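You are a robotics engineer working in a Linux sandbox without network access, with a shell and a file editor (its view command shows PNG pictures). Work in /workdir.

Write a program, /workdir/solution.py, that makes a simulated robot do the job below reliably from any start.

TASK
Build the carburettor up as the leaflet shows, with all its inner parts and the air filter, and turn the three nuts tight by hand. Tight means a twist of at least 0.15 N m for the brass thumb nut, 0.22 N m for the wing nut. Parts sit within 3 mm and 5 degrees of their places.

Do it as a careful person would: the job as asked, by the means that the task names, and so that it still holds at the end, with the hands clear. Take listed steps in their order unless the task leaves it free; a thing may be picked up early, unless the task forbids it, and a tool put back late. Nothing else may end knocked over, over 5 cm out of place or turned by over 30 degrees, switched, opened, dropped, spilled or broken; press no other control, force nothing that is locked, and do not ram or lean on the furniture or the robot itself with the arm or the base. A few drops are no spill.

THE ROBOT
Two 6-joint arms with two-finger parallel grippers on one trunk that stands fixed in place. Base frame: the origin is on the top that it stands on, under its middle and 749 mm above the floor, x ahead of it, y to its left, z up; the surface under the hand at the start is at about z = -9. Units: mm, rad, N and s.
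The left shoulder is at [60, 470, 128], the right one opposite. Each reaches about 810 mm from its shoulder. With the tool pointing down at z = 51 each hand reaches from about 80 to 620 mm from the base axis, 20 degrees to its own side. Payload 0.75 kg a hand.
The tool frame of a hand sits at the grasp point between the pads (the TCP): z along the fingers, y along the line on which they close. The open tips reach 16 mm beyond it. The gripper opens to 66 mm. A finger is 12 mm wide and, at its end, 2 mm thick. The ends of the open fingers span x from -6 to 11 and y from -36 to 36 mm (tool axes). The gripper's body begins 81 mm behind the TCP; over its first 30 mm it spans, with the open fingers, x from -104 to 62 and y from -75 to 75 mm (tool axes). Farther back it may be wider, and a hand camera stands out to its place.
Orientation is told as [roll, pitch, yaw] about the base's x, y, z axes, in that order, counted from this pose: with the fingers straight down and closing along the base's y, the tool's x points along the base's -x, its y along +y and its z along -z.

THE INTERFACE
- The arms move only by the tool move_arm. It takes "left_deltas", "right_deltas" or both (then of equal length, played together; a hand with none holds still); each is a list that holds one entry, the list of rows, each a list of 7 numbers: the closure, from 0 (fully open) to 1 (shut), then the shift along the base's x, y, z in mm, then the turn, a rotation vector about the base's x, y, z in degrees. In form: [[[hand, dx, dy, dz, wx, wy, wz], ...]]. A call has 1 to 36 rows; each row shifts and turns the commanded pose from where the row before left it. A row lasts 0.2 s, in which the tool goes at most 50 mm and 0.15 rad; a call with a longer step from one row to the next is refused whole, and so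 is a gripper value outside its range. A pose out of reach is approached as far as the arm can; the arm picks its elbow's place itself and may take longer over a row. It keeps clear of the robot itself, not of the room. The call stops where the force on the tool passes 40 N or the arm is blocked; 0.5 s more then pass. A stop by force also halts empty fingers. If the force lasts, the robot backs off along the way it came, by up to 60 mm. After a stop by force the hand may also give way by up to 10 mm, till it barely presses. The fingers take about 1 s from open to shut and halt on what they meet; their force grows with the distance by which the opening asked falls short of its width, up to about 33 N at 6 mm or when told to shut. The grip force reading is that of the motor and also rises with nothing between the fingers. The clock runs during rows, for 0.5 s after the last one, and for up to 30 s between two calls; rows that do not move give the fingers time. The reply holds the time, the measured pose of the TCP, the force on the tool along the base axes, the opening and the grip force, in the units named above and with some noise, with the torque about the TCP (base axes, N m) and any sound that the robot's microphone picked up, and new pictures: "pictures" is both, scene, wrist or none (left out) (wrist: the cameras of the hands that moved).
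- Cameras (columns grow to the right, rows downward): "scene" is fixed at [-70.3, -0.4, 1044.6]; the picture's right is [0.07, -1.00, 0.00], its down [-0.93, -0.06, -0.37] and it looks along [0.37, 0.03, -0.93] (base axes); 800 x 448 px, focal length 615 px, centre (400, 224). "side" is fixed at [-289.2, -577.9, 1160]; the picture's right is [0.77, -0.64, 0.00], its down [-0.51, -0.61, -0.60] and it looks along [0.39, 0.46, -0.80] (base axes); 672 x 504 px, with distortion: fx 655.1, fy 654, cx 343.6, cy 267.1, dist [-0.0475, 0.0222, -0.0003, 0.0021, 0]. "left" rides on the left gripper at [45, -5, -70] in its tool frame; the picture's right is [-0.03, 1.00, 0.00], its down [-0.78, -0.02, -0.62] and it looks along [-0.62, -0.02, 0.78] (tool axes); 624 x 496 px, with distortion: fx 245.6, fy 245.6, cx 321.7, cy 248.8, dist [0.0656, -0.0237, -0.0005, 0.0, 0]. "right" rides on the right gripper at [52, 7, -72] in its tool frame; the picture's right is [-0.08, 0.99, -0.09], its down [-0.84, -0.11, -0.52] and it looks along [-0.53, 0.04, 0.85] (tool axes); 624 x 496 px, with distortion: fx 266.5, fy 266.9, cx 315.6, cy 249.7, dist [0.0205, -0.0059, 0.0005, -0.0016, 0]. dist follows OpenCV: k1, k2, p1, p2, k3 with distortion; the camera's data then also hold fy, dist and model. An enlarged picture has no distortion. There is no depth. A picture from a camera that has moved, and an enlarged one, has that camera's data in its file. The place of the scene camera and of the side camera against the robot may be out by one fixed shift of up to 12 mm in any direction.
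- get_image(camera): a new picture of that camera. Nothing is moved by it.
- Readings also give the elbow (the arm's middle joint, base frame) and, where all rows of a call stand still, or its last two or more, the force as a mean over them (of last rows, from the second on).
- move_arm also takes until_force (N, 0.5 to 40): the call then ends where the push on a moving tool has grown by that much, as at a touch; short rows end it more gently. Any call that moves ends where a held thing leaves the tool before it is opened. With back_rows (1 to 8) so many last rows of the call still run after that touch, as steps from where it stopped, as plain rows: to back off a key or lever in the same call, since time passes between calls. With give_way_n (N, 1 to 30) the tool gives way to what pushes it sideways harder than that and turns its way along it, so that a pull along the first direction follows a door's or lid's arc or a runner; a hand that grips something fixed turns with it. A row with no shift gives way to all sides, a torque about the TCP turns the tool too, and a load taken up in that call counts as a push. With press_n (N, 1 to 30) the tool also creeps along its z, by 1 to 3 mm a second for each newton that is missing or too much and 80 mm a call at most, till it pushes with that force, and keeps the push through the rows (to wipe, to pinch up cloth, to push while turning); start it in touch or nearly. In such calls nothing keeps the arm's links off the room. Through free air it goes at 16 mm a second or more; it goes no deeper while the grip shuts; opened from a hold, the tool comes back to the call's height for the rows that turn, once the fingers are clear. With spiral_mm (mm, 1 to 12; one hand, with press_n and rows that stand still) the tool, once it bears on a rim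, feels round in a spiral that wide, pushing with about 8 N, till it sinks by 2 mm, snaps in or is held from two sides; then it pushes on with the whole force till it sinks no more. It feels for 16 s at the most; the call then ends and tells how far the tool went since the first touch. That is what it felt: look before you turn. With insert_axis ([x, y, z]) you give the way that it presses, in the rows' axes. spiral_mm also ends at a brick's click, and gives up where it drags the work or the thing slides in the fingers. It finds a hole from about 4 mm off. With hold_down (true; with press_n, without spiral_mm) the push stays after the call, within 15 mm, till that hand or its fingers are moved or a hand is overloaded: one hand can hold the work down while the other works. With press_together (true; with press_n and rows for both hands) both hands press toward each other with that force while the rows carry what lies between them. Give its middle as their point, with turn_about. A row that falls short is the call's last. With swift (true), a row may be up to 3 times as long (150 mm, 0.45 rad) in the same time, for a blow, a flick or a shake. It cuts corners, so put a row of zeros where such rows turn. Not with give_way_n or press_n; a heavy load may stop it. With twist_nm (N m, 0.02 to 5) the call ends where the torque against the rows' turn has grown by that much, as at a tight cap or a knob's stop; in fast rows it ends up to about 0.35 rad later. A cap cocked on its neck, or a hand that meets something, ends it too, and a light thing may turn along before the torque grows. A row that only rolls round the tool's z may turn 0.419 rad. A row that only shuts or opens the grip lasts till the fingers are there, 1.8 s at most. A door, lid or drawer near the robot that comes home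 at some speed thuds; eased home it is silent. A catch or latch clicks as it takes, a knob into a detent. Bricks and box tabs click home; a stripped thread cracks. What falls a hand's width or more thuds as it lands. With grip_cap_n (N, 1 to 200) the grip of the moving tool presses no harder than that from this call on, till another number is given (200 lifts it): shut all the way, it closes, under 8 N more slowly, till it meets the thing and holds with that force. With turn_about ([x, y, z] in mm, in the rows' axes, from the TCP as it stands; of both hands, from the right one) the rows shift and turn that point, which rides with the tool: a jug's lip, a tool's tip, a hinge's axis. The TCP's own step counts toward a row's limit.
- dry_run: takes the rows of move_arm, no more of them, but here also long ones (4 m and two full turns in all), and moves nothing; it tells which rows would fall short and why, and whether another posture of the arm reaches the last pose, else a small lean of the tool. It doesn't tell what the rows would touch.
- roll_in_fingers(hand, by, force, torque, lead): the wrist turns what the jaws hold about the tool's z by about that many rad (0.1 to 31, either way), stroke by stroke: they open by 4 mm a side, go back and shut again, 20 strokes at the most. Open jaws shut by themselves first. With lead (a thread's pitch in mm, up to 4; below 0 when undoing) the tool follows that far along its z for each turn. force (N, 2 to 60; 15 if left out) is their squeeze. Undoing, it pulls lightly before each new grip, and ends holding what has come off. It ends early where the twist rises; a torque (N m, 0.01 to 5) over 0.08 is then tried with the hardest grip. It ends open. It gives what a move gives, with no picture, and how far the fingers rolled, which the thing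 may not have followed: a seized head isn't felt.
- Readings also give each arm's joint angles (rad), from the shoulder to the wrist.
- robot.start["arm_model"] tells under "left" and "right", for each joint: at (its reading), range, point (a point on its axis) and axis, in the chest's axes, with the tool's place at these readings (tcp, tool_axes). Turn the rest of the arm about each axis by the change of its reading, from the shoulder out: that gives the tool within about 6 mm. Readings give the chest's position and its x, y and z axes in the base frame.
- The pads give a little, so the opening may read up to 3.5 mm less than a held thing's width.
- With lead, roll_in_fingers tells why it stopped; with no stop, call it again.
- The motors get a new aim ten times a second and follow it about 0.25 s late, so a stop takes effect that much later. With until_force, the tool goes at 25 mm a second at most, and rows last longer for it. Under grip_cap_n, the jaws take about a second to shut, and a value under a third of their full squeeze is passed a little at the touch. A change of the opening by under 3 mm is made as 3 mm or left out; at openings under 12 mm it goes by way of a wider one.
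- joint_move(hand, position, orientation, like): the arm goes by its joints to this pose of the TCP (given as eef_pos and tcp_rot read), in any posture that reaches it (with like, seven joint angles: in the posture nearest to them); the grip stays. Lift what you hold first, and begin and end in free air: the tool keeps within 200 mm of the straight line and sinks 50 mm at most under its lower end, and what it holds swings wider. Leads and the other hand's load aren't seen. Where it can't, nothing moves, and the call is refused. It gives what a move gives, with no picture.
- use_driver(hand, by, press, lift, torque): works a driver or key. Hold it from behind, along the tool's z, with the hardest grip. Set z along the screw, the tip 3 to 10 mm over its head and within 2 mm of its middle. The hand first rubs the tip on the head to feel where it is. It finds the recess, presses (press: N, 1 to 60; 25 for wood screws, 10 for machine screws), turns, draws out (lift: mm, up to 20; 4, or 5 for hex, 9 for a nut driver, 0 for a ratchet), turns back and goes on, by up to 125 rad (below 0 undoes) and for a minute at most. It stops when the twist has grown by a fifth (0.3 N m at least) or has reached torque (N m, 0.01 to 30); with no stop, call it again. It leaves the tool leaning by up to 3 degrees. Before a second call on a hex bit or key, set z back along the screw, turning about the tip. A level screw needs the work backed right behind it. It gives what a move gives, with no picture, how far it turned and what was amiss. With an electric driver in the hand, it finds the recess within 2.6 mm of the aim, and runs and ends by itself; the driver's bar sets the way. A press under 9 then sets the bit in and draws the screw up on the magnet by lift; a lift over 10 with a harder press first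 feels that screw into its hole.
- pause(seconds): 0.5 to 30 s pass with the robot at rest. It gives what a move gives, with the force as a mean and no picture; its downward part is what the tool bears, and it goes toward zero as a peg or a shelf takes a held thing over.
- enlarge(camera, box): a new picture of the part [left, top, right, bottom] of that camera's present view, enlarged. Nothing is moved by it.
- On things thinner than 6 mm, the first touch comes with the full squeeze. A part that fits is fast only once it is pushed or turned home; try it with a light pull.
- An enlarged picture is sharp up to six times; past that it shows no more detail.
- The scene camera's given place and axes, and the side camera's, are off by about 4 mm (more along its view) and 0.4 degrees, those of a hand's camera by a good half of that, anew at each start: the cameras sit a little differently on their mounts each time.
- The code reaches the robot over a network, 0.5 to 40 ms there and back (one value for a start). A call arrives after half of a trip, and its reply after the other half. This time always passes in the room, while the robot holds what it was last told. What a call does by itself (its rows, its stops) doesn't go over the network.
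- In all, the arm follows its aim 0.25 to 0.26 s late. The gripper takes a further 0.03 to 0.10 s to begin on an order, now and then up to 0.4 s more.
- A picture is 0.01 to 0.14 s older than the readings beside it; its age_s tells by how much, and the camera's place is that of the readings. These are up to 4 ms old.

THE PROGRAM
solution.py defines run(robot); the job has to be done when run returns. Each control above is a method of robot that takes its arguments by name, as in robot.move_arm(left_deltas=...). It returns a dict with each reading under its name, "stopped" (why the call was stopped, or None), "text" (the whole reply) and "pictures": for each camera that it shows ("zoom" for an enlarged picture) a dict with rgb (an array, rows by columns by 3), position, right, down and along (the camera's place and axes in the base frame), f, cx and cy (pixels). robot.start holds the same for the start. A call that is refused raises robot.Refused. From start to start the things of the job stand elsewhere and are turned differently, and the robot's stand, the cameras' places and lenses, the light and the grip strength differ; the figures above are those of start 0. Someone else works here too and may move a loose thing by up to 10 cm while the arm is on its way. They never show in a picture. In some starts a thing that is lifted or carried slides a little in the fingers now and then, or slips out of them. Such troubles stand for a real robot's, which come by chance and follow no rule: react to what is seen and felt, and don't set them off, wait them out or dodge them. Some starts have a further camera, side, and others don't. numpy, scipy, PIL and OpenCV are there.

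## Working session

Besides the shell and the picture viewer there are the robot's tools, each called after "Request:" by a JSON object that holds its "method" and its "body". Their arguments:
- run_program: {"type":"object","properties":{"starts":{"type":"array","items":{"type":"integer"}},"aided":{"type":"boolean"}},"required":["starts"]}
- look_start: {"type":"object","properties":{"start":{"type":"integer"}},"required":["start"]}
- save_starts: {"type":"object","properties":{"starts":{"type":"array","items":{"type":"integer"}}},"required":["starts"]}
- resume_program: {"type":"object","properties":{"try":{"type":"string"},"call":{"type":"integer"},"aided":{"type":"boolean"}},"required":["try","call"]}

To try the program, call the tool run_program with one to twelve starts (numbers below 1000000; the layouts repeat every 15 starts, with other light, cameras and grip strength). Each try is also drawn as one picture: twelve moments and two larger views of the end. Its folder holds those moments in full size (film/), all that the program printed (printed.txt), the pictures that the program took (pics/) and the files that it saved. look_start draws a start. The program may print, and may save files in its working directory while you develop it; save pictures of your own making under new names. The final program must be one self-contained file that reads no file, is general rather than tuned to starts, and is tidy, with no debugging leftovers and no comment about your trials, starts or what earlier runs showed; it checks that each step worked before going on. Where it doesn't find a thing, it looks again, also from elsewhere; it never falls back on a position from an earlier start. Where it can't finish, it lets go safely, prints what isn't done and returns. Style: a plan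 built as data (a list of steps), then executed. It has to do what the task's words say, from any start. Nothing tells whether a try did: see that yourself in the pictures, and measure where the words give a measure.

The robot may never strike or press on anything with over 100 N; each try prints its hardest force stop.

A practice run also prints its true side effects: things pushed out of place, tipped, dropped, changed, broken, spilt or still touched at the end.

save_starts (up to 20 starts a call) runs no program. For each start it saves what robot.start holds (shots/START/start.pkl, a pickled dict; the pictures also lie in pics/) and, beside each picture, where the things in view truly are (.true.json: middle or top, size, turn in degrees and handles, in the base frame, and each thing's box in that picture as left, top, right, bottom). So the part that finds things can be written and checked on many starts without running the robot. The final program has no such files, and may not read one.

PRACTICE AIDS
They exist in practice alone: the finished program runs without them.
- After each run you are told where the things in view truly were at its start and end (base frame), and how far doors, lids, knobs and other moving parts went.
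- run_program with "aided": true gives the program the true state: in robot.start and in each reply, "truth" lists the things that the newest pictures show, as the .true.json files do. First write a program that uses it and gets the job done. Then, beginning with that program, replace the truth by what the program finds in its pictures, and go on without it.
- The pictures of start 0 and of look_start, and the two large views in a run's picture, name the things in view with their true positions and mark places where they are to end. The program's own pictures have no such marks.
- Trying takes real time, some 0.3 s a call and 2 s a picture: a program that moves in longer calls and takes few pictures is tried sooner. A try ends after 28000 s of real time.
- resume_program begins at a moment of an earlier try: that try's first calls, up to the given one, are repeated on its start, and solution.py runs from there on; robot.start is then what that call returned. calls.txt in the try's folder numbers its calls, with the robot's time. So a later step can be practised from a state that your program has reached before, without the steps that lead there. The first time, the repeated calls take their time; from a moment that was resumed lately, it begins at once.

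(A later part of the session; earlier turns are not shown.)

```bash
cd /workdir; ls; ls src dev runs; wc -l src/*; cat src/10_geometry.py src/15_kinematics.py
```

```text
dev
m.py
pics
runs
shots
solution.py
src
start0
v
dev:
006_start22.pkl
006_start23.pkl
_all.py
cal22.pkl
data.py
kin0.py
lib.py
meas.py
o1
o2
plot.py
rect.py
sight.pkl
t1.py
t10.py
t11.py
t12.py
t13.py
t14.py
t15.py
t16.py
t17.py
t18.py
t19.py
t2.py
t20.py
t3.py
t4.py
t5.py
t6.py
t7.py
t8.py
t9.py

runs:
002_start1
004_start1
005_start0
005_start23
005_start5
006_start22
006_start23
007_start0
007_start1
007_start11
007_start14
007_start2
007_start22
007_start3
007_start4
007_start5
007_start6
007_start8
007_start9

src:
10_geometry.py
15_kinematics.py
20_shapes.py
25_parts.py
30_vision.py
35_search.py
40_calibration.py
  100 src/10_geometry.py
   43 src/15_kinematics.py
  224 src/20_shapes.py
   90 src/25_parts.py
  207 src/30_vision.py
   64 src/35_search.py
  116 src/40_calibration.py
  844 total
"""Builds up the carburettor from its leaflet with the two arms.

Every part is a small edge model. The fixed cameras find the parts, the hand cameras measure
them, and pictures of the carburettor's body tell where each hand truly is. PLAN, at the end of
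this file, lists the steps; run() executes them and checks each one before it goes on.
"""
from dataclasses import dataclass, field, replace
from functools import cached_property
from operator import itemgetter

import cv2
import numpy as np
from scipy.linalg import block_diag
from scipy.spatial.transform import Rotation

# ---------------------------------------------------------------------------------------------
# Poses: 4 x 4 matrices, in mm and rad
# ---------------------------------------------------------------------------------------------

DEG = np.pi / 180
norm = np.linalg.norm


def pose(place=(0, 0, 0), turn=(0, 0, 0)):
    """A pose from a place and a rotation vector or matrix."""
    turn = np.asarray(turn, float)
    out = np.eye(4)
    out[:3, :3] = turn if turn.ndim == 2 else cv2.Rodrigues(turn)[0]
    out[:3, 3] = place
    return out


def upright(x=0.0, y=0.0, z=0.0, yaw=0.0):
    return pose((x, y, z), (0, 0, yaw))


def inverse(frame):
    return pose(-frame[:3, :3].T @ frame[:3, 3], frame[:3, :3].T)


def apply(frame, points):
    return np.asarray(points, float) @ frame[:3, :3].T + frame[:3, 3]


def nudged(frame, change):
    """The frame shifted by change[:3] and turned about its own origin by change[3:]."""
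    return pose(frame[:3, 3] + change[:3], pose(turn=change[3:6])[:3, :3] @ frame[:3, :3])


def difference(goal, frame):
    """The change that nudges the frame to the goal."""
    turn = Rotation.from_matrix(goal[:3, :3] @ frame[:3, :3].T).as_rotvec()
    return np.r_[goal[:3, 3] - frame[:3, 3], turn]


def scaled(frame, scale):
    return pose(frame[:3, 3] * scale, frame[:3, :3])


def raised(frame, height):
    return upright(z=height) @ frame


def yaw_of(frame):
    return np.arctan2(-frame[0, 1], frame[1, 1])


def lean_of(frame):
    return np.arccos(np.clip(frame[2, 2], -1, 1))


def wrap(angle):
    return (angle + np.pi) % (2 * np.pi) - np.pi


def unit(vectors):
    return vectors / np.maximum(norm(vectors, axis=-1, keepdims=True), 1e-9)


def turn_between(first, second):
    """The shortest rotation vector that takes one unit vector to another."""
    axis = np.cross(first, second)
    return unit(axis) * np.arctan2(norm(axis), np.dot(first, second))


def at_height(points, z):
    return np.c_[points, np.full(len(points), z)]


def lattice(*halves_and_steps):
    """The points of a regular grid around zero, from a half width and a step for each axis."""
    axes = [np.arange(-int(half / step + 1e-6), half / step + 1e-6) * step for half, step in halves_and_steps]
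    return np.stack(np.meshgrid(*axes), -1).reshape(-1, len(axes))


def spread_over(count, most):
    """At most so many indices, evenly spread."""
    return np.linspace(0, count - 1, min(count, most)).astype(int)


# ---------------------------------------------------------------------------------------------
# Kinematics of the two arms
# ---------------------------------------------------------------------------------------------

SHOULDERS = {"left": np.array([60.0, 470, 128]), "right": np.array([60.0, -470, 128])}
LINKS = [((0, 0, 0), 2), ((0, 0, 0), 1), ((59.55, 0, 300), 1),
         ((200, 0, 0), 0), ((100, 0, 0), 1), ((70, 0, 0), 0)]
FLANGE = pose((129.8, 0, 0), (0, np.pi / 2, 0))
JOINT_RANGE = np.array([[-2.6, -1.7, -1.48, -2.0, 0.35, -2.98], [2.6, 1.16, 1.5, 2.0, 2.14, 2.98]])
FINGERS_DOWN = pose(turn=(0, np.pi, 0))


def link_frames(side, joints):
    """The frames of the six joints, and last that of the tool."""
    frames = [pose(SHOULDERS[side])]
    for (offset, axis), angle in zip(LINKS, joints):
        frames.append(frames[-1] @ pose(offset, np.eye(3)[axis] * angle))
    return frames[1:] + [frames[-1] @ FLANGE]


def tool_at(side, joints):
    return link_frames(side, joints)[-1]


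def joints_for(side, tool):
    """The joint angles for this pose of the tool; past its reach, those of the stretched arm."""
    x, y, z = tool[:3, 3] - 199.8 * tool[:3, 2] - SHOULDERS[side]
    upper, fore = np.hypot(59.55, 300), 300
    span = np.clip(norm((x, y, z)), 50, upper + fore - 0.01)
    heading, rise = np.arctan2(y, x), np.arctan2(z, np.hypot(x, y))
    lift = rise + np.arccos((upper ** 2 + span ** 2 - fore ** 2) / (2 * upper * span))
    dip = np.arccos((fore ** 2 + span ** 2 - upper ** 2) / (2 * fore * span)) - rise
    shoulder = np.arctan2(300, 59.55) - lift
    wrist = (upright(yaw=heading) @ pose(turn=(0, dip, 0)))[:3, :3].T @ tool[:3, :3] @ FLANGE[:3, :3].T
    return np.array([heading, shoulder, dip - shoulder, np.arctan2(wrist[1, 0], -wrist[2, 0]),
                     np.arccos(np.clip(wrist[0, 0], -1, 1)), np.arctan2(wrist[0, 1], wrist[0, 2])])


def read_pose(reading, side):
    turn = Rotation.from_euler("xyz", reading[side + "_tcp_rot"]).as_matrix()
    return pose(reading[side + "_eef_pos"], turn) @ FINGERS_DOWN
```

```bash
cd /workdir; cat src/20_shapes.py src/25_parts.py
```

```text
# ---------------------------------------------------------------------------------------------
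# Shapes: parts are stacks of prisms whose outlines and holes are boxes with round corners
# ---------------------------------------------------------------------------------------------


@dataclass(frozen=True)
class Outline:
    half_x: float
    half_y: float
    corner: float = 0.0
    x: float = 0.0
    y: float = 0.0

    def distance(self, points):
        """How far the points lie outside (negative: inside)."""
        u = np.abs(points[..., 0] - self.x) - self.half_x + self.corner
        v = np.abs(points[..., 1] - self.y) - self.half_y + self.corner
        return corner_distance(u, v) - self.corner

    def samples(self):
        """Points along the outline, and their outward normals."""
        if self.corner == self.half_x:
            angles = np.linspace(0, 2 * np.pi, int(17 * self.corner ** 0.5), endpoint=False)
            normals = np.c_[np.cos(angles), np.sin(angles)]
            return normals * self.corner + (self.x, self.y), normals
        points, normals = [], []
        for nx, ny in (1, 0), (0, 1), (-1, 0), (0, -1):
            half = (self.half_y if nx else self.half_x) - self.corner
            count = int(1 + 6 * half ** 0.5)
            for along in (np.arange(count) * 2 + 1 - count) / count * half:
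                points.append((nx * self.half_x + ny * along, ny * self.half_y + nx * along))
                normals.append((nx, ny))
        return np.array(points) + (self.x, self.y), np.array(normals, float)


def corner_distance(u, v):
    return np.hypot(np.maximum(u, 0), np.maximum(v, 0)) + np.minimum(np.maximum(u, v), 0)


def circle(radius, x=0.0, y=0.0):
    return Outline(radius, radius, radius, x, y)


def pair(radius, x, y):
    return circle(radius, -x, y), circle(radius, x, y)


@dataclass
class Prism:
    bottom: float
    top: float
    outline: Outline
    holes: tuple = ()
    bevel: float = 0.0
    blind: bool = False
    frame: np.ndarray = field(default_factory=pose)

    @cached_property
    def local(self):
        return np.linalg.inv(self.frame)

    @cached_property
    def rims(self):
        """Per edge sample: place, direction, and the normals of the two faces that meet there."""
        b, root = self.bevel, 0.5 ** 0.5
        corners = [(b, 0, (0, 1), (root, root)), (0, b, (root, root), (1, 0))]
        rows = []
        for shape in (self.outline, *self.holes):
            points, normals = shape.samples()
            normals = normals if shape is self.outline else -normals
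            along = at_height(normals[:, ::-1] * (-1, 1), 0)
            ends = (self.top, 1), (self.bottom, -1)
            for z, up in ends[:1] if self.blind and shape is not self.outline else ends:
                for inset, drop, *faces in corners if b else [(0, 0, (0, 1), (1, 0))]:
                    faces = [at_height(normals * out, rise * up) for out, rise in faces]
                    rows.append([at_height(points - normals * inset, z - up * drop), along, *faces])
        return np.concatenate(rows, axis=1)

    @cached_property
    def core(self):
        """Points spread through the material."""
        shape, half = self.outline, (self.top - self.bottom) / 2
        points = lattice((shape.half_x, shape.half_x / 12), (shape.half_y, shape.half_y / 12),
                         (half, 0.6 * half)) + (shape.x, shape.y, self.bottom + half)
        depth = self.depth(points)
        points = points[depth > min(2.0, 0.6 * depth.max())]
        count = int(3 + (shape.half_x * shape.half_y) ** 0.5)
        return apply(self.frame, points[spread_over(len(points), count)])

    def depth(self, points):
        """How far the points lie inside the material, seen along the prism."""
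        depth = -self.outline.distance(points)
        for hole in self.holes:
            depth = np.minimum(depth, hole.distance(points))
        return depth

    def distance(self, points):
        points = apply(self.local, points)
        beyond = np.maximum(points[:, 2] - self.top, self.bottom - points[:, 2])
        return corner_distance(-self.depth(points), beyond)

    def edges(self, eye):
        """The edge samples that face the eye: places, directions and which are silhouette."""
        eye = apply(self.local, eye)
        points, along, first, second = self.rims
        facing = sum(((eye - points) * face).sum(1) > 0 for face in (first, second))
        points, along, outer = points[facing > 0], along[facing > 0], facing[facing > 0] == 1
        shape = self.outline
        to_eye = eye[:2] - (shape.x, shape.y)
        if shape.corner == shape.half_x < norm(to_eye) and self.top - self.bottom > 4:
            heights = np.arange(self.bottom + self.bevel + 0.7, self.top - self.bevel, 1.2)
            for side in -1, 1:
                angle = np.arctan2(*to_eye[::-1]) + side * np.arccos(shape.corner / norm(to_eye))
                foot = shape.x + shape.corner * np.cos(angle), shape.y + shape.corner * np.sin(angle)
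                points = np.r_[points, [(*foot, z) for z in heights]]
                along = np.r_[along, [(0, 0, 1)] * len(heights)]
                outer = np.r_[outer, [True] * len(heights)]
        return apply(self.frame, points), along @ self.frame[:3, :3].T, outer

    def hides(self, points, eye, margin):
        """Which points the prism, grown by the margin, hides from the eye."""
        points, shape = apply(self.local, points), self.outline
        rays = unit(apply(self.local, eye) - points)
        margin -= 0.05 + 0.55 * self.bevel
        rise = np.where(np.abs(rays[:, 2]) < 1e-6, 1e-6, rays[:, 2])
        ends = (np.array([[self.bottom - margin], [self.top + margin]]) - points[:, 2]) / rise
        flat = np.maximum(norm(rays[:, :2], axis=1), 1e-6)
        middle = (((shape.x, shape.y) - points[:, :2]) * rays[:, :2]).sum(1) / flat ** 2
        half = (np.hypot(shape.half_x, shape.half_y) - 0.41 * shape.corner + margin) / flat
        first = np.maximum(np.maximum(ends.min(0), middle - half), 0)
        last = np.minimum(ends.max(0), middle + half)
        hidden = first < last
        steps = np.linspace(first[hidden], last[hidden], 7)[..., None]
        hidden[hidden] = (self.depth(points[hidden] + steps * rays[hidden]) > -margin).any(0)
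        return hidden


def tube(bottom, top, radius, bore=0.0, bevel=0.0, frame=pose()):
    return Prism(bottom, top, circle(radius), (circle(bore),) if bore else (), bevel, frame=frame)


def moved(prisms, frame):
    return [replace(prism, frame=frame @ prism.frame) for prism in prisms]


@dataclass
class Solid:
    """Prisms at the size that the parts have at this start."""
    prisms: list
    scale: float = 1.0

    @cached_property
    def skin(self):
        points = np.concatenate([apply(prism.frame, prism.rims[0]) for prism in self.prisms])
        return points[spread_over(len(points), 200)] * self.scale

    @cached_property
    def core(self):
        return np.concatenate([prism.core for prism in self.prisms]) * self.scale

    @cached_property
    def middle(self):
        return (self.skin.min(0) + self.skin.max(0)) / 2

    @cached_property
    def radius(self):
        return norm(self.skin - self.middle, axis=1).max()

    def distance(self, frame, points):
        """How far each point is from the solid; exact up to 40 mm."""
        points = apply(inverse(frame), points)
        out = norm(points - self.middle, axis=1) - self.radius
        near = out < 40
        if near.any():
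            local = points[near] / self.scale
            out[near] = self.scale * np.min([prism.distance(local) for prism in self.prisms], axis=0)
        return out

    def eye(self, frame, picture):
        return apply(inverse(frame), picture.eye) / self.scale

    def hides(self, frame, picture, points, margin=0.0):
        local, eye = apply(inverse(frame), points) / self.scale, self.eye(frame, picture)
        return np.any([prism.hides(local, eye, margin) for prism in self.prisms], axis=0)

    def edges(self, frame, picture):
        """The edge samples in view, in the base frame: places, directions and weights."""
        found = [prism.edges(self.eye(frame, picture)) for prism in self.prisms]
        points, along, outer = map(np.concatenate, zip(*found))
        points = apply(frame, points * self.scale)
        seen = ~self.hides(frame, picture, points)
        return points[seen], along[seen] @ frame[:3, :3].T, np.where(outer[seen], 1.0, 0.5)


@dataclass
class Hand:
    """The gripper in the tool's frame, opened this far."""
    gap: float

    # Sections through a finger: z, x from and to, y from and to (outwards from the gap).
    SECTIONS = [(16, -1.7, 8.45, 0, 1.3), (-20, -10.1, 18.55, 1.3, 8.4),
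                (-40, -15, 24.2, 2, 17), (-52, -18, 27.5, 2.4, 50)]

    @cached_property
    def fingers(self):
        """The corners, by finger and section."""
        corners = np.array([[(far, inner, z), (near, inner, z), (near, outer, z), (far, outer, z)]
                            for z, far, near, inner, outer in self.SECTIONS]) + (0, self.gap / 2, 0)
        return np.array([corners, corners * (1, -1, 1)])

    @cached_property
    def finger_skin(self):
        rings = np.concatenate([self.fingers, (self.fingers + np.roll(self.fingers, 1, 2)) / 2], 2)
        lower = np.linspace(rings[:, 0], rings[:, 1], 10)
        return np.r_[lower.reshape(-1, 3), rings[:, 2:].reshape(-1, 3)]

    def edges(self, frame, picture):
        ends = [(finger[0, 0], finger[0, 1]) for finger in self.fingers]
        ends += [(finger[0, k], finger[1, k]) for finger in self.fingers for k in range(3)]
        points = np.concatenate([np.linspace(*line, 22)[1:-1] for line in ends])
        along = np.repeat([unit(last - first) for first, last in ends], 20, axis=0)
        return apply(frame, points), along @ frame[:3, :3].T, np.ones(len(points))


# ---------------------------------------------------------------------------------------------
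# The parts, at scale 1: z up from the foot (the body: from its top face), x along the body
# ---------------------------------------------------------------------------------------------

ROUND = 24


@dataclass
class Grip:
    """Where the fingertips hold a part. They close along its y, turned by yaw."""
    width: float
    z: float
    x: float = 0.0
    y: float = 0.0
    yaw: float = 0.0
    room: float = 7.0
    cost: float = 0.0


@dataclass(eq=False)
class Kind:
    """turns: how many ways round it looks the same. mark: a round feature to search for first."""
    name: str
    colours: str
    prisms: list
    grips: list = ()
    turns: int = ROUND
    mark: list = None
    mark_play: float = 3.0
    levels: tuple = (0,)
    squeeze: float = 20.0
    twist: float = 0.0


ALONG_X, ALONG_Y = (0, np.pi / 2, 0), (np.pi / 2, 0, 0)
DECK, CHAMBER, HORN = Outline(69, 49, 8), Outline(38.1, 15.1, y=29), upright(y=-25)

BODY = Kind("body", "grey", [
    Prism(-30, 0, DECK, (*pair(18.15, 23, -25), *pair(8.4, 53, -9), *pair(4.3, 12, 1), CHAMBER), blind=True),
    *[Prism(0, 25.7, stud) for stud in pair(2.95, 57, 34)], Prism(-70, -67, Outline(80, 60.8))],
    turns=1, mark=[Prism(0, 0, circle(18.15, 23, -25))], mark_play=4, levels=(70,))
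CHOKE = Kind("choke tube", "grey", [tube(0, 30, 17.6, 14.2, 0.75)], [Grip(35.2, 22)])
BOOSTER = Kind("booster venturi", "brass", [
    tube(5, 15, 17.6, 13, 0.65), tube(2, 14.5, 6, 3.9), tube(0, 5, 13.6, 11),
    *[Prism(11, 13.4, Outline(3.3, 1.1, x=9.5), frame=upright(yaw=k * 120 * DEG)) for k in range(3)]],
    [Grip(35.2, 8)], turns=3, mark=[tube(5, 15, 17.6, 13)])
EMULSION = Kind("emulsion tube", "brass", [tube(0, 25.6, 4), tube(25.6, 37, 6, 0, 0.8)],
                [Grip(12, 29.5)])
SPRING = Kind("pump spring", "grey", [tube(0, 16, 7.75, 5.65)], [Grip(15.5, 11)])
PLUNGER = Kind("pump plunger", "grey brass", [tube(0, 9.1, 7.6, 0, 0.65), tube(12, 21, 6, 0, 0.65)],
               [Grip(12, 15)])
STRAINER = Kind("fuel strainer", "white", [tube(0, 25.4, 7.3), tube(25.4, 36, 7.85, 0, 0.5)],
                [Grip(15.7, 29.5)], squeeze=12)
FLOAT = Kind("float", "brass", [
    tube(-35.9, 18.1, 13.3, 0, 1.8, pose((0, 0, 15.5), ALONG_X) @ np.diag([1.15, 1, 1, 1])),
    Prism(24.6, 26.1, Outline(8, 7.6, x=26)), tube(-12.9, 12.9, 2, frame=pose((33.9, 0, 26.6), ALONG_Y))],
    [Grip(26.7, 14.5, x=-4)], turns=1, mark=[Prism(15, 16, circle(13.3, -9))], mark_play=16, squeeze=12)
GASKET = Kind("gasket", "green", [
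    Prism(0, 1.6, DECK, (*pair(18.4, 23, -25), *pair(8.75, 53, -9), *pair(6.6, 12, 1),
                         *pair(3.55, 57, 34), CHAMBER))],
    [Grip(21, -3, x=side * 23, y=3.4, room=5) for side in (-1, 1)],
    turns=1, mark=[Prism(0, 1.6, circle(18.4, 23, -25))], mark_play=6, levels=(11, 0), squeeze=12)
COVER = Kind("top cover", "grey", [
    Prism(0, 13, DECK, (*pair(18.7, 23, -25), *pair(9, 53, -9), *pair(3.5, 57, 34))),
    Prism(13, 16.1, Outline(40.4, 18.2, y=28.6)), Prism(13, 18.2, circle(60.8), pair(18.7, 23, 0), frame=HORN),
    tube(18.2, 24.1, 44, 42.1, frame=HORN), Prism(18.2, 36.6, Outline(3.25, 19.5), frame=HORN),
    tube(36.6, 76.3, 2.95, frame=HORN)],
    [Grip(39, 26, y=-25), Grip(6.5, 23, y=-15, yaw=np.pi / 2, cost=0.5)],
    turns=1, mark=[tube(18, 18, 60.8, frame=HORN), tube(24, 24, 43, frame=HORN)], mark_play=5, squeeze=200)
THUMB_NUT = Kind("thumb nut", "brass", [tube(0, 5, 6.9, 3.1), tube(5, 19, 9.7, 3.1)],
                 [Grip(19.4, 9)], twist=0.15)
FILTER = Kind("filter element", "orange brass",
              [tube(0, 4.4, 60, 46), tube(4.4, 33.6, 58.5, 47.5), tube(33.6, 38, 60, 46)],
              [Grip(14, 24, y=53)], squeeze=15)
LID = Kind("filter lid", "grey", [tube(0, 4, 44), tube(4, 6.2, 62), tube(4.7, 17, 19.1, 0, 1.5), tube(17, 17, 3.7)],
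           [Grip(38.2, 10)], squeeze=200)
WING_NUT = Kind("wing nut", "grey", [
    tube(0, 10.9, 7.4, 3.25, 0.6),
    *[Prism(-3.5, 3.5, Outline(7.8, 1.45), frame=upright(yaw=yaw) @ pose((10, 0, 10.5), (0, -0.95, 0)))
      for yaw in (0, np.pi)]],
    [Grip(14.8, 4)], turns=2, mark=[tube(0, 10.9, 7.4, 3.25)], twist=0.22)

RACK_SLOTS = [(EMULSION, upright(-55, 0, 4)), (EMULSION, upright(-19, 0, 4)),
              (SPRING, upright(19, 0, 4)), (PLUNGER, upright(57, 0, 4))]
RACK = Kind("rack", "wood", [
    Prism(0, 4, Outline(81.5, 14.7)),
    Prism(4, 9.7, Outline(72, 14.7), (circle(5, -55), circle(5, -19), circle(8.6, 19), circle(8.8, 57)))],
    turns=1, mark=[tube(9, 10, 12)], mark_play=60)
```

```bash
cd /workdir; cat src/30_vision.py src/35_search.py src/40_calibration.py
```

```text
# ---------------------------------------------------------------------------------------------
# Vision
# ---------------------------------------------------------------------------------------------

SECTORS = 16


def camera_pose(data):
    axes = Rotation.from_matrix(np.array([data["right"], data["down"], data["along"]]).T)
    return pose(data["position"], axes.as_matrix())


class Picture:
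    """A picture without distortion, and the pose that its camera is thought to have."""

    def __init__(self, data, frame):
        self.rgb = np.ascontiguousarray(data["rgb"], np.uint8)
        self.focal = np.array([data["f"], data.get("fy", data["f"])])
        self.centre = np.array([data["cx"], data["cy"]]) - 0.5
        self.size = np.array(self.rgb.shape[1::-1])
        self.frame = frame
        self.masked = np.zeros(self.rgb.shape[:2], np.uint8)

    @property
    def eye(self):
        return self.frame[:3, 3]

    def project(self, points):
        local = (points - self.eye) @ self.frame[:3, :3]
        return local[..., :2] / np.maximum(local[..., 2:], 1.0) * self.focal + self.centre

    def on_level(self, pixels, z):
        """Where the rays through these pixels meet the level z."""
        rays = at_height((np.atleast_2d(pixels) - self.centre) / self.focal, 1) @ self.frame[:3, :3].T
        return self.eye + rays * (z - self.eye[2]) / np.minimum(rays[:, 2:], -1e-3)

    def pixels_per_mm(self, point):
        return self.focal[0] / max((point - self.eye) @ self.frame[:3, 2], 30.0)

    def cells(self, pixels):
        """Row and column of each pixel, and whether the picture shows the scene there."""
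        cells = np.rint(pixels).astype(np.int32)
        inner = np.clip(cells, 2, self.size - 3)
        rows, columns = inner[..., 1], inner[..., 0]
        return rows, columns, (cells == inner).all(-1) & (self.masked[rows, columns] == 0)

    def normals(self, points, along):
        return unit(self.project(points + 0.1 * along) - self.project(points))[:, ::-1] * (1, -1)

    @cached_property
    def smooth(self):
        return cv2.GaussianBlur(self.rgb.astype(np.float32), (0, 0), 1.0)

    @cached_property
    def grain(self):
        first, second = self.smooth[::3, 2::3], self.smooth[::3, :-2:3]
        return np.clip(np.median(norm(first - second, axis=2) / (first.mean(2) + 12) ** 0.5), 0.07, 0.24)

    def noise(self, colours):
        """How large a gradient the grain alone makes among these colours."""
        return self.grain * (colours.mean(-1) + 12) ** 0.5

    @cached_property
    def edge_distances(self):
        """For each direction of an edge's normal, the distance to the nearest such edge."""
        dx, dy = (cv2.Sobel(self.smooth, cv2.CV_32F, *order) / 4 for order in ((1, 0), (0, 1)))
        cosine, sine = (dx * dx - dy * dy).sum(2), 2 * (dx * dy).sum(2)
        angle = np.arctan2(sine, cosine) / 2
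        clear = 20 * np.hypot(sine, cosine) ** 0.5 / self.noise(self.smooth)
        edges = cv2.Canny(np.int16(clear * np.cos(angle)), np.int16(clear * np.sin(angle)),
                          20 * 2.8, 20 * 5, L2gradient=True)
        sector = np.where(edges, np.rint(angle / np.pi * SECTORS) % SECTORS, 255).astype(np.uint8)
        others = [~np.isin(np.arange(256), np.arange(k - 1, k + 2) % SECTORS) for k in range(SECTORS)]
        return np.array([cv2.convertScaleAbs(cv2.distanceTransform(
            cv2.LUT(sector, np.uint8(other)), cv2.DIST_L2, 3)) for other in others])

    @cached_property
    def colours(self):
        """Generous masks of the colours that the parts and the bench have."""
        red, green, blue = cv2.split(np.log(self.smooth + 10))
        red, blue = red - green, blue - green
        return {
            "green": red < -0.17,
            "grey": (red > -0.17) & (red < 0.17) & (blue - red > -0.33),
            "white": (red > -0.17) & (blue > -0.35) & (green > np.median(green[::5, ::5]) + 0.15),
            "brass": (red > -0.12) & (blue - red < -0.28) & (blue + red < -0.05),
            "orange": red > 0.2,
            "wood": red > 0.1,
        }

    def share(self, points, colours):
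        """The share of the points (the last but one axis) that show one of these colours."""
        rows, columns, seen = self.cells(self.project(points))
        matches = np.any([self.colours[name][rows, columns] for name in colours.split()], axis=0)
        return np.where(seen, matches, 0.3).mean(-1)

    def crossings(self, pixels, normals, reach):
        """Offsets and strengths of the edges met along each normal."""
        steps = np.arange(-reach - 2, reach + 3)
        lines = pixels[:, None] + steps[:, None] * normals[:, None]
        sideways = normals[:, None, ::-1] * (1, -1)
        left, middle, right = (
            cv2.remap(self.smooth, (lines + k * sideways).astype(np.float32), None,
                      cv2.INTER_LINEAR, borderMode=cv2.BORDER_REPLICATE) for k in (-1.5, 0, 1.5))
        mean = (left + middle + right) / 3
        across = norm(mean[:, 2:] - mean[:, :-2], axis=2)
        before, here, after = across[:, :-2], across[:, 1:-1], across[:, 2:]
        clear = here / self.noise(mean[:, 2:-2])
        slanted = norm(right - left, axis=2)[:, 2:-2] > 0.75 * here
        peak = (here > before) & (here >= after) & (clear > 2.2) & ~slanted
        fine = np.where(peak, (after - before) / np.maximum(4 * here - 2 * (before + after), 1e-6), 0)
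        return steps[2:-2] + fine, np.where(peak, clear ** 2 / (clear ** 2 + 36), 0)


@dataclass
class Fit:
    """A pose, the share of the model's edges that the picture bears out, and the covariance."""
    frame: np.ndarray
    support: float
    spread: np.ndarray


def align(offsets, strengths, slopes, weights, prior, wanted, reach, sharp):
    """The change that puts edge samples on the picture's edges, with a narrowing tolerance.

    slopes tell how each sample moves along its normal; prior pulls the change towards wanted.
    Returns the change, the share of the samples that lie on an edge and their information.
    """
    change = np.zeros(slopes.shape[1])
    for width in np.r_[np.geomspace(max(reach / 2.5, sharp), sharp, 8), sharp, sharp]:
        likely = strengths * np.exp(-0.5 * ((offsets - (slopes @ change)[:, None]) / width) ** 2)
        total = likely.sum(1)
        targets = (likely * offsets).sum(1) / (total + 1e-9)
        trust = weights * total / (total + 0.15)
        weighted = slopes.T * trust / (4 * width ** 2)
        change = np.linalg.solve(weighted @ slopes + prior, weighted @ targets + prior @ wanted)
    return change, 1.15 * trust.sum() / weights.sum(), weighted @ slopes


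def fit(solid, frame, picture, doubt, reach=2.0, others=(), centre=None):
    """Refines the solid's pose in a picture.

    doubt holds the deviations allowed from centre (else from frame), in shift and turn.
    reach is how far, in mm, edges are sought; others are (solid, pose) that may hide it.
    """
    centre = frame if centre is None else centre
    prior = np.diag(np.power(doubt, -2.0)) if np.ndim(doubt) == 1 else np.linalg.inv(doubt)
    zoom = picture.pixels_per_mm(frame[:3, 3])
    sharp = max(0.8, 0.12 * zoom)
    for span in reach * zoom, reach * zoom / 2.5, 0:
        span = int(max(span, 3 * sharp + 1))
        points, along, weights = solid.edges(frame, picture)
        seen = picture.cells(picture.project(points))[2]
        for other, place in others:
            seen &= ~other.hides(place, picture, points, 1.0)
        if seen.sum() < 20:
            return Fit(centre, 0.0, np.eye(6) * 1e4)
        points, weights = points[seen], weights[seen]
        pixels, normals = picture.project(points), picture.normals(points, along[seen])
        shift = np.stack([((picture.project(points + 0.05 * axis) - pixels) * normals).sum(1) / 0.05
                          for axis in np.eye(3)], axis=1)
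        slopes = np.c_[shift, np.cross(points - frame[:3, 3], shift)]
        change, support, information = align(*picture.crossings(pixels, normals, span), slopes,
                                             weights, prior, difference(centre, frame), span, sharp)
        frame = nudged(frame, change)
    ray = np.r_[frame[:3, 3] - picture.eye, 0, 0, 0] * 0.4 / np.linalg.eigvalsh(np.cov(pixels.T))[0] ** 0.5
    spread = 3 * np.linalg.inv(information + 3 * prior) + np.outer(ray, ray)
    return Fit(frame, support * min(1.0, 3 * seen.mean()), spread)


def edge_scores(solid, frame, shifts, picture, tolerance):
    """How well the solid's edges lie on the picture's, for each shift of the frame."""
    points, along, weights = solid.edges(frame, picture)
    normals = picture.normals(points, along)
    sectors = np.rint(np.arctan2(normals[:, 1], normals[:, 0]) / np.pi * SECTORS).astype(int) % SECTORS
    tolerance = max(tolerance * picture.pixels_per_mm(frame[:3, 3]), 2.0)
    scores, kept = np.zeros(len(shifts)), np.arange(len(shifts))
    for most, survivors in (31, len(shifts)), (150, 20 + len(shifts) // 20):
        kept, some = np.argsort(-scores)[:survivors], spread_over(len(points), most)
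        rows, columns, seen = picture.cells(picture.project(points[some] + shifts[kept, None]))
        right, crosswise = (np.maximum(1 - picture.edge_distances[k, rows, columns] / tolerance, 0)
                            for k in (sectors[some], sectors[some] - SECTORS // 2))
        scores[:] = 0
        scores[kept] = np.where(seen, right - 0.3 * crosswise, 0.15) @ weights[some] / weights[some].sum()
    return scores


def peaks(scores, places, count, apart):
    """The indices of the best places that lie so far apart."""
    scores, chosen = np.array(scores, float), []
    while len(chosen) < count and len(scores) and scores.max() > 0:
        chosen.append(scores.argmax())
        scores[norm(places - places[chosen[-1]], axis=1) < apart] = 0
    return chosen


def locate(solid, frames, picture, radius, doubt, others=(), rise=0.0, step=1.0):
    """The best fit of the solid within a radius and a rise of any of these poses."""
    shifts, starts = lattice((radius, step), (radius, step), (rise, 2 * step)), []
    for frame in frames:
        scores = edge_scores(solid, frame, shifts, picture, 1.3 * step)
        starts += [(scores[k], pose(shifts[k]) @ frame, frame) for k in peaks(scores, shifts, 3, 1.5 * step)]
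    starts.sort(key=lambda start: -start[0])
    fits = [fit(solid, start, picture, doubt, step, others, frame) for _, start, frame in starts[:3]]
    return max(fits, key=lambda one: one.support, default=Fit(frames[0], 0.0, np.eye(6) * 1e4))


def ways_round(kind, step):
    """Turns about z that together show a part of this kind every way round."""
    whole = 2 * np.pi / kind.turns
    return [upright(yaw=yaw) for yaw in ([0] if kind.turns == ROUND else np.arange(0, whole, step))]


def likeness(kind, solid, found, picture):
    """How far a fit looks like this kind, by its edges and its colour."""
    plain = edge_scores(solid, found.frame, np.zeros((1, 3)), picture, 1.0)[0]
    share = picture.share(apply(found.frame, solid.core), kind.colours)
    return (found.support + plain) / 2 * min(1.0, 0.3 + share)


def marks_in(picture, kind, mark, places, count):
    """The places at which the picture is most like the kind's round mark."""
    shares = picture.share(places[:, None] + mark.core[spread_over(len(mark.core), 8)], kind.colours)
    if kind in (BODY, GASKET):
        shares[:] = 1
    places, shares = places[shares > 0.35], shares[shares > 0.35]
    patches = np.rint(places[:, :2] / (0.2 * picture.eye[2])) @ (1, 1000)
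    scores = np.zeros(len(places))
    for patch in np.unique(patches):
        some = patches == patch
        middle = places[some].mean(0)
        scores[some] = edge_scores(mark, pose(middle), places[some] - middle, picture, 2.5)
    return places[peaks((scores + 0.1) * np.minimum(1, 0.2 + shares), places, count, 10 + kind.mark_play)]


def candidates(picture, kind, scale, bench, area, count=8):
    """Where the picture may show this kind standing on the bench: (likeness, pose), best first."""
    solid, mark = Solid(kind.prisms, scale), Solid(kind.mark or kind.prisms, scale)
    places = at_height(area, bench + kind.levels[0] * scale)
    places = places[picture.cells(picture.project(places + mark.middle))[2]]
    step = np.clip(solid.radius / 25, 1.5, 3)
    pivot, shifts = pose(mark.middle), lattice((kind.mark_play, step), (kind.mark_play, step), (0, 1))
    found = []
    for place in marks_in(picture, kind, mark, places, count):
        frames = [pose(place) @ pivot @ turn @ inverse(pivot) for turn in ways_round(kind, 3 * step / solid.radius)]
        scores = np.array([edge_scores(solid, frame, shifts, picture, 1.7 * step) for frame in frames])
        fits = [fit(solid, raised(pose(shifts[scores[k].argmax()]) @ frames[k], (level - kind.levels[0]) * scale),
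                    picture, [9, 9, 3, 0.02, 0.02, 0.1], 3 * step)
                for k in np.argsort(-scores.max(1))[:3] for level in kind.levels]
        found.append(max(((likeness(kind, solid, one, picture), one.frame) for one in fits), key=itemgetter(0)))
    return sorted(found, key=itemgetter(0), reverse=True)


def stitched(whole, tiles):
    """One sharp picture from a whole view and enlarged pieces of it, each with its own exposure."""
    zoom = tiles[0]["f"] / whole["f"]
    canvas = cv2.resize(np.ascontiguousarray(whole["rgb"], np.uint8), None, fx=zoom, fy=zoom)
    for tile in tiles:
        k = tiles[0]["f"] / tile["f"]
        corner = zoom * np.array([whole["cx"], whole["cy"]]) - k * np.array([tile["cx"], tile["cy"]])
        left, top = np.ceil(np.maximum(corner, 0)).astype(int)
        height, width = (k * np.array(tile["rgb"].shape[:2])).astype(int) - 2
        piece = canvas[top:top + height, left:left + width]
        shift = corner - (left, top) + (k - 1) / 2
        sharp = cv2.warpAffine(np.float32(tile["rgb"]), np.c_[k * np.eye(2), shift], piece.shape[1::-1],
                               borderMode=cv2.BORDER_REPLICATE)
        gain = (cv2.blur(np.float32(piece), (81, 81)) + 1) / (cv2.blur(sharp, (81, 81)) + 1)
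        piece[:] = np.clip(sharp * gain, 0, 255)
    return {"rgb": canvas, **{key: zoom * whole[key] for key in ("f", "cx", "cy")}}


# ---------------------------------------------------------------------------------------------
# Calibration: where the body, the cameras and the hands truly are
# ---------------------------------------------------------------------------------------------

UNKNOWNS = {
    "body": [30, 30, 20, 0, 0, 0.1],
    "scale": [0.03, 0, 0, 0, 0, 0],
    **{name: [8, 8, 8, 0.006, 0.006, 0.006] for name in ("scene", "side")},
    **{side: [3, 2.5, 3.5, 0.004, 0.004, 0.004] for side in SHOULDERS},
    **{side + " joints": [0.015, 0.015, 0.015, 0.04, 0.04, 0.04] for side in SHOULDERS},
}
PLAY = 0.001
USUAL_SCALE = 0.96


@dataclass
class Sighting:
    """The body (at scale 1) or a camera's own fingers, in that camera's frame."""
    camera: str
    seen: np.ndarray
    noise: np.ndarray
    joints: np.ndarray
    moment: int
    fingers: bool
    slopes: np.ndarray = None


class Calibration:
    """Least squares over all sightings for the UNKNOWNS, with a Gaussian process for the play."""

    def __init__(self, start):
        self.mounts = {name: camera_pose(data) for name, data in start["pictures"].items()}
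        for side in SHOULDERS:
            self.mounts[side] = inverse(read_pose(start, side)) @ self.mounts[side]
        self.prior = np.concatenate(list(UNKNOWNS.values())) ** 2
        self.begin(pose())

    def begin(self, body):
        self.first_body, self.sightings = body, []
        self.state, self.spread, self.pulls = np.zeros(len(self.prior)), np.diag(self.prior), []

    def value(self, name, state=None):
        first = 6 * list(UNKNOWNS).index(name)
        return (self.state if state is None else state)[..., first:first + 6]

    @property
    def body(self):
        return nudged(self.first_body, self.value("body"))

    @property
    def scale(self):
        return USUAL_SCALE + self.value("scale")[0]

    def mount(self, camera):
        """A fixed camera in the base frame, a hand's camera in the tool's frame."""
        return nudged(self.mounts[camera], self.value(camera))

    def likeness(self, side, joints, moment):
        """How far each sighting shares its play with this posture at this moment."""
        return np.array([(one.camera == side) * (0.25 * (one.moment == moment) + 0.75 * np.exp(
            -norm(one.joints - joints) / 1.5 - abs(one.moment - moment) / 40)) for one in self.sightings])

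    def offsets(self, side, joints, moment):
        """True minus read joint angles."""
        play = self.likeness(side, joints, moment) @ self.pulls
        return self.value(side + " joints") + PLAY * play

    def error(self, sighting):
        camera = self.mount(sighting.camera)
        if sighting.fingers:
            return difference(camera @ sighting.seen, pose())
        if sighting.camera in SHOULDERS:
            joints = sighting.joints + self.value(sighting.camera + " joints")
            camera = tool_at(sighting.camera, joints) @ camera
        return difference(camera @ scaled(sighting.seen, self.scale), self.body)

    def play_slopes(self, sighting):
        if sighting.camera not in SHOULDERS:
            return np.zeros((6, 6))
        return self.value(sighting.camera + " joints", sighting.slopes) * PLAY

    def add(self, camera, picture, found, joints=np.zeros(6), moment=0, fingers=False):
        """Takes in a fit, unless it contradicts what is known."""
        seen = scaled(inverse(picture.frame) @ found.frame, 1 if fingers else 1 / self.scale)
        floor = [0.1] * 3 + ([0.02] * 3 if fingers else [0.002, 0.002, 0.001])
        new = Sighting(camera, seen, found.spread + np.diag(floor) ** 2, joints, moment, fingers)
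        state, error, errors = self.state, self.error(new), []
        for step in np.eye(len(state)):
            self.state = state + 1e-5 * step
            errors.append(self.error(new))
        self.state, new.slopes = state, (errors - error).T / 1e-5
        play = self.play_slopes(new)
        expected = new.slopes @ self.spread @ new.slopes.T + play @ play.T + new.noise
        self.surprise = error @ np.linalg.solve(expected, error)  #D
        if error @ np.linalg.solve(expected, error) > 45:
            return False
        self.sightings = self.sightings[:30] + self.sightings[30:][-30:] + [new]
        self.solve()
        return True

    def solve(self):
        slopes = np.vstack([one.slopes for one in self.sightings])
        play = np.vstack([self.play_slopes(one) for one in self.sightings])
        alike = [self.likeness(one.camera, one.joints, one.moment) for one in self.sightings]
        gain = (slopes * self.prior).T
        weights = np.linalg.inv(slopes @ gain + play @ play.T * np.kron(alike, np.ones((6, 6)))
                                + block_diag(*[one.noise for one in self.sightings]))
        for _ in range(3):
            errors = np.concatenate([self.error(one) for one in self.sightings])
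            pulls = weights @ (slopes @ self.state - errors)
            self.state = gain @ pulls
        self.evidence = np.linalg.slogdet(weights)[1] - pulls @ (slopes @ self.state - errors)  #D
        self.spread = np.diag(self.prior) - gain @ weights @ gain.T
        self.pulls = (play * pulls[:, None]).reshape(-1, 6, 6).sum(1)
```

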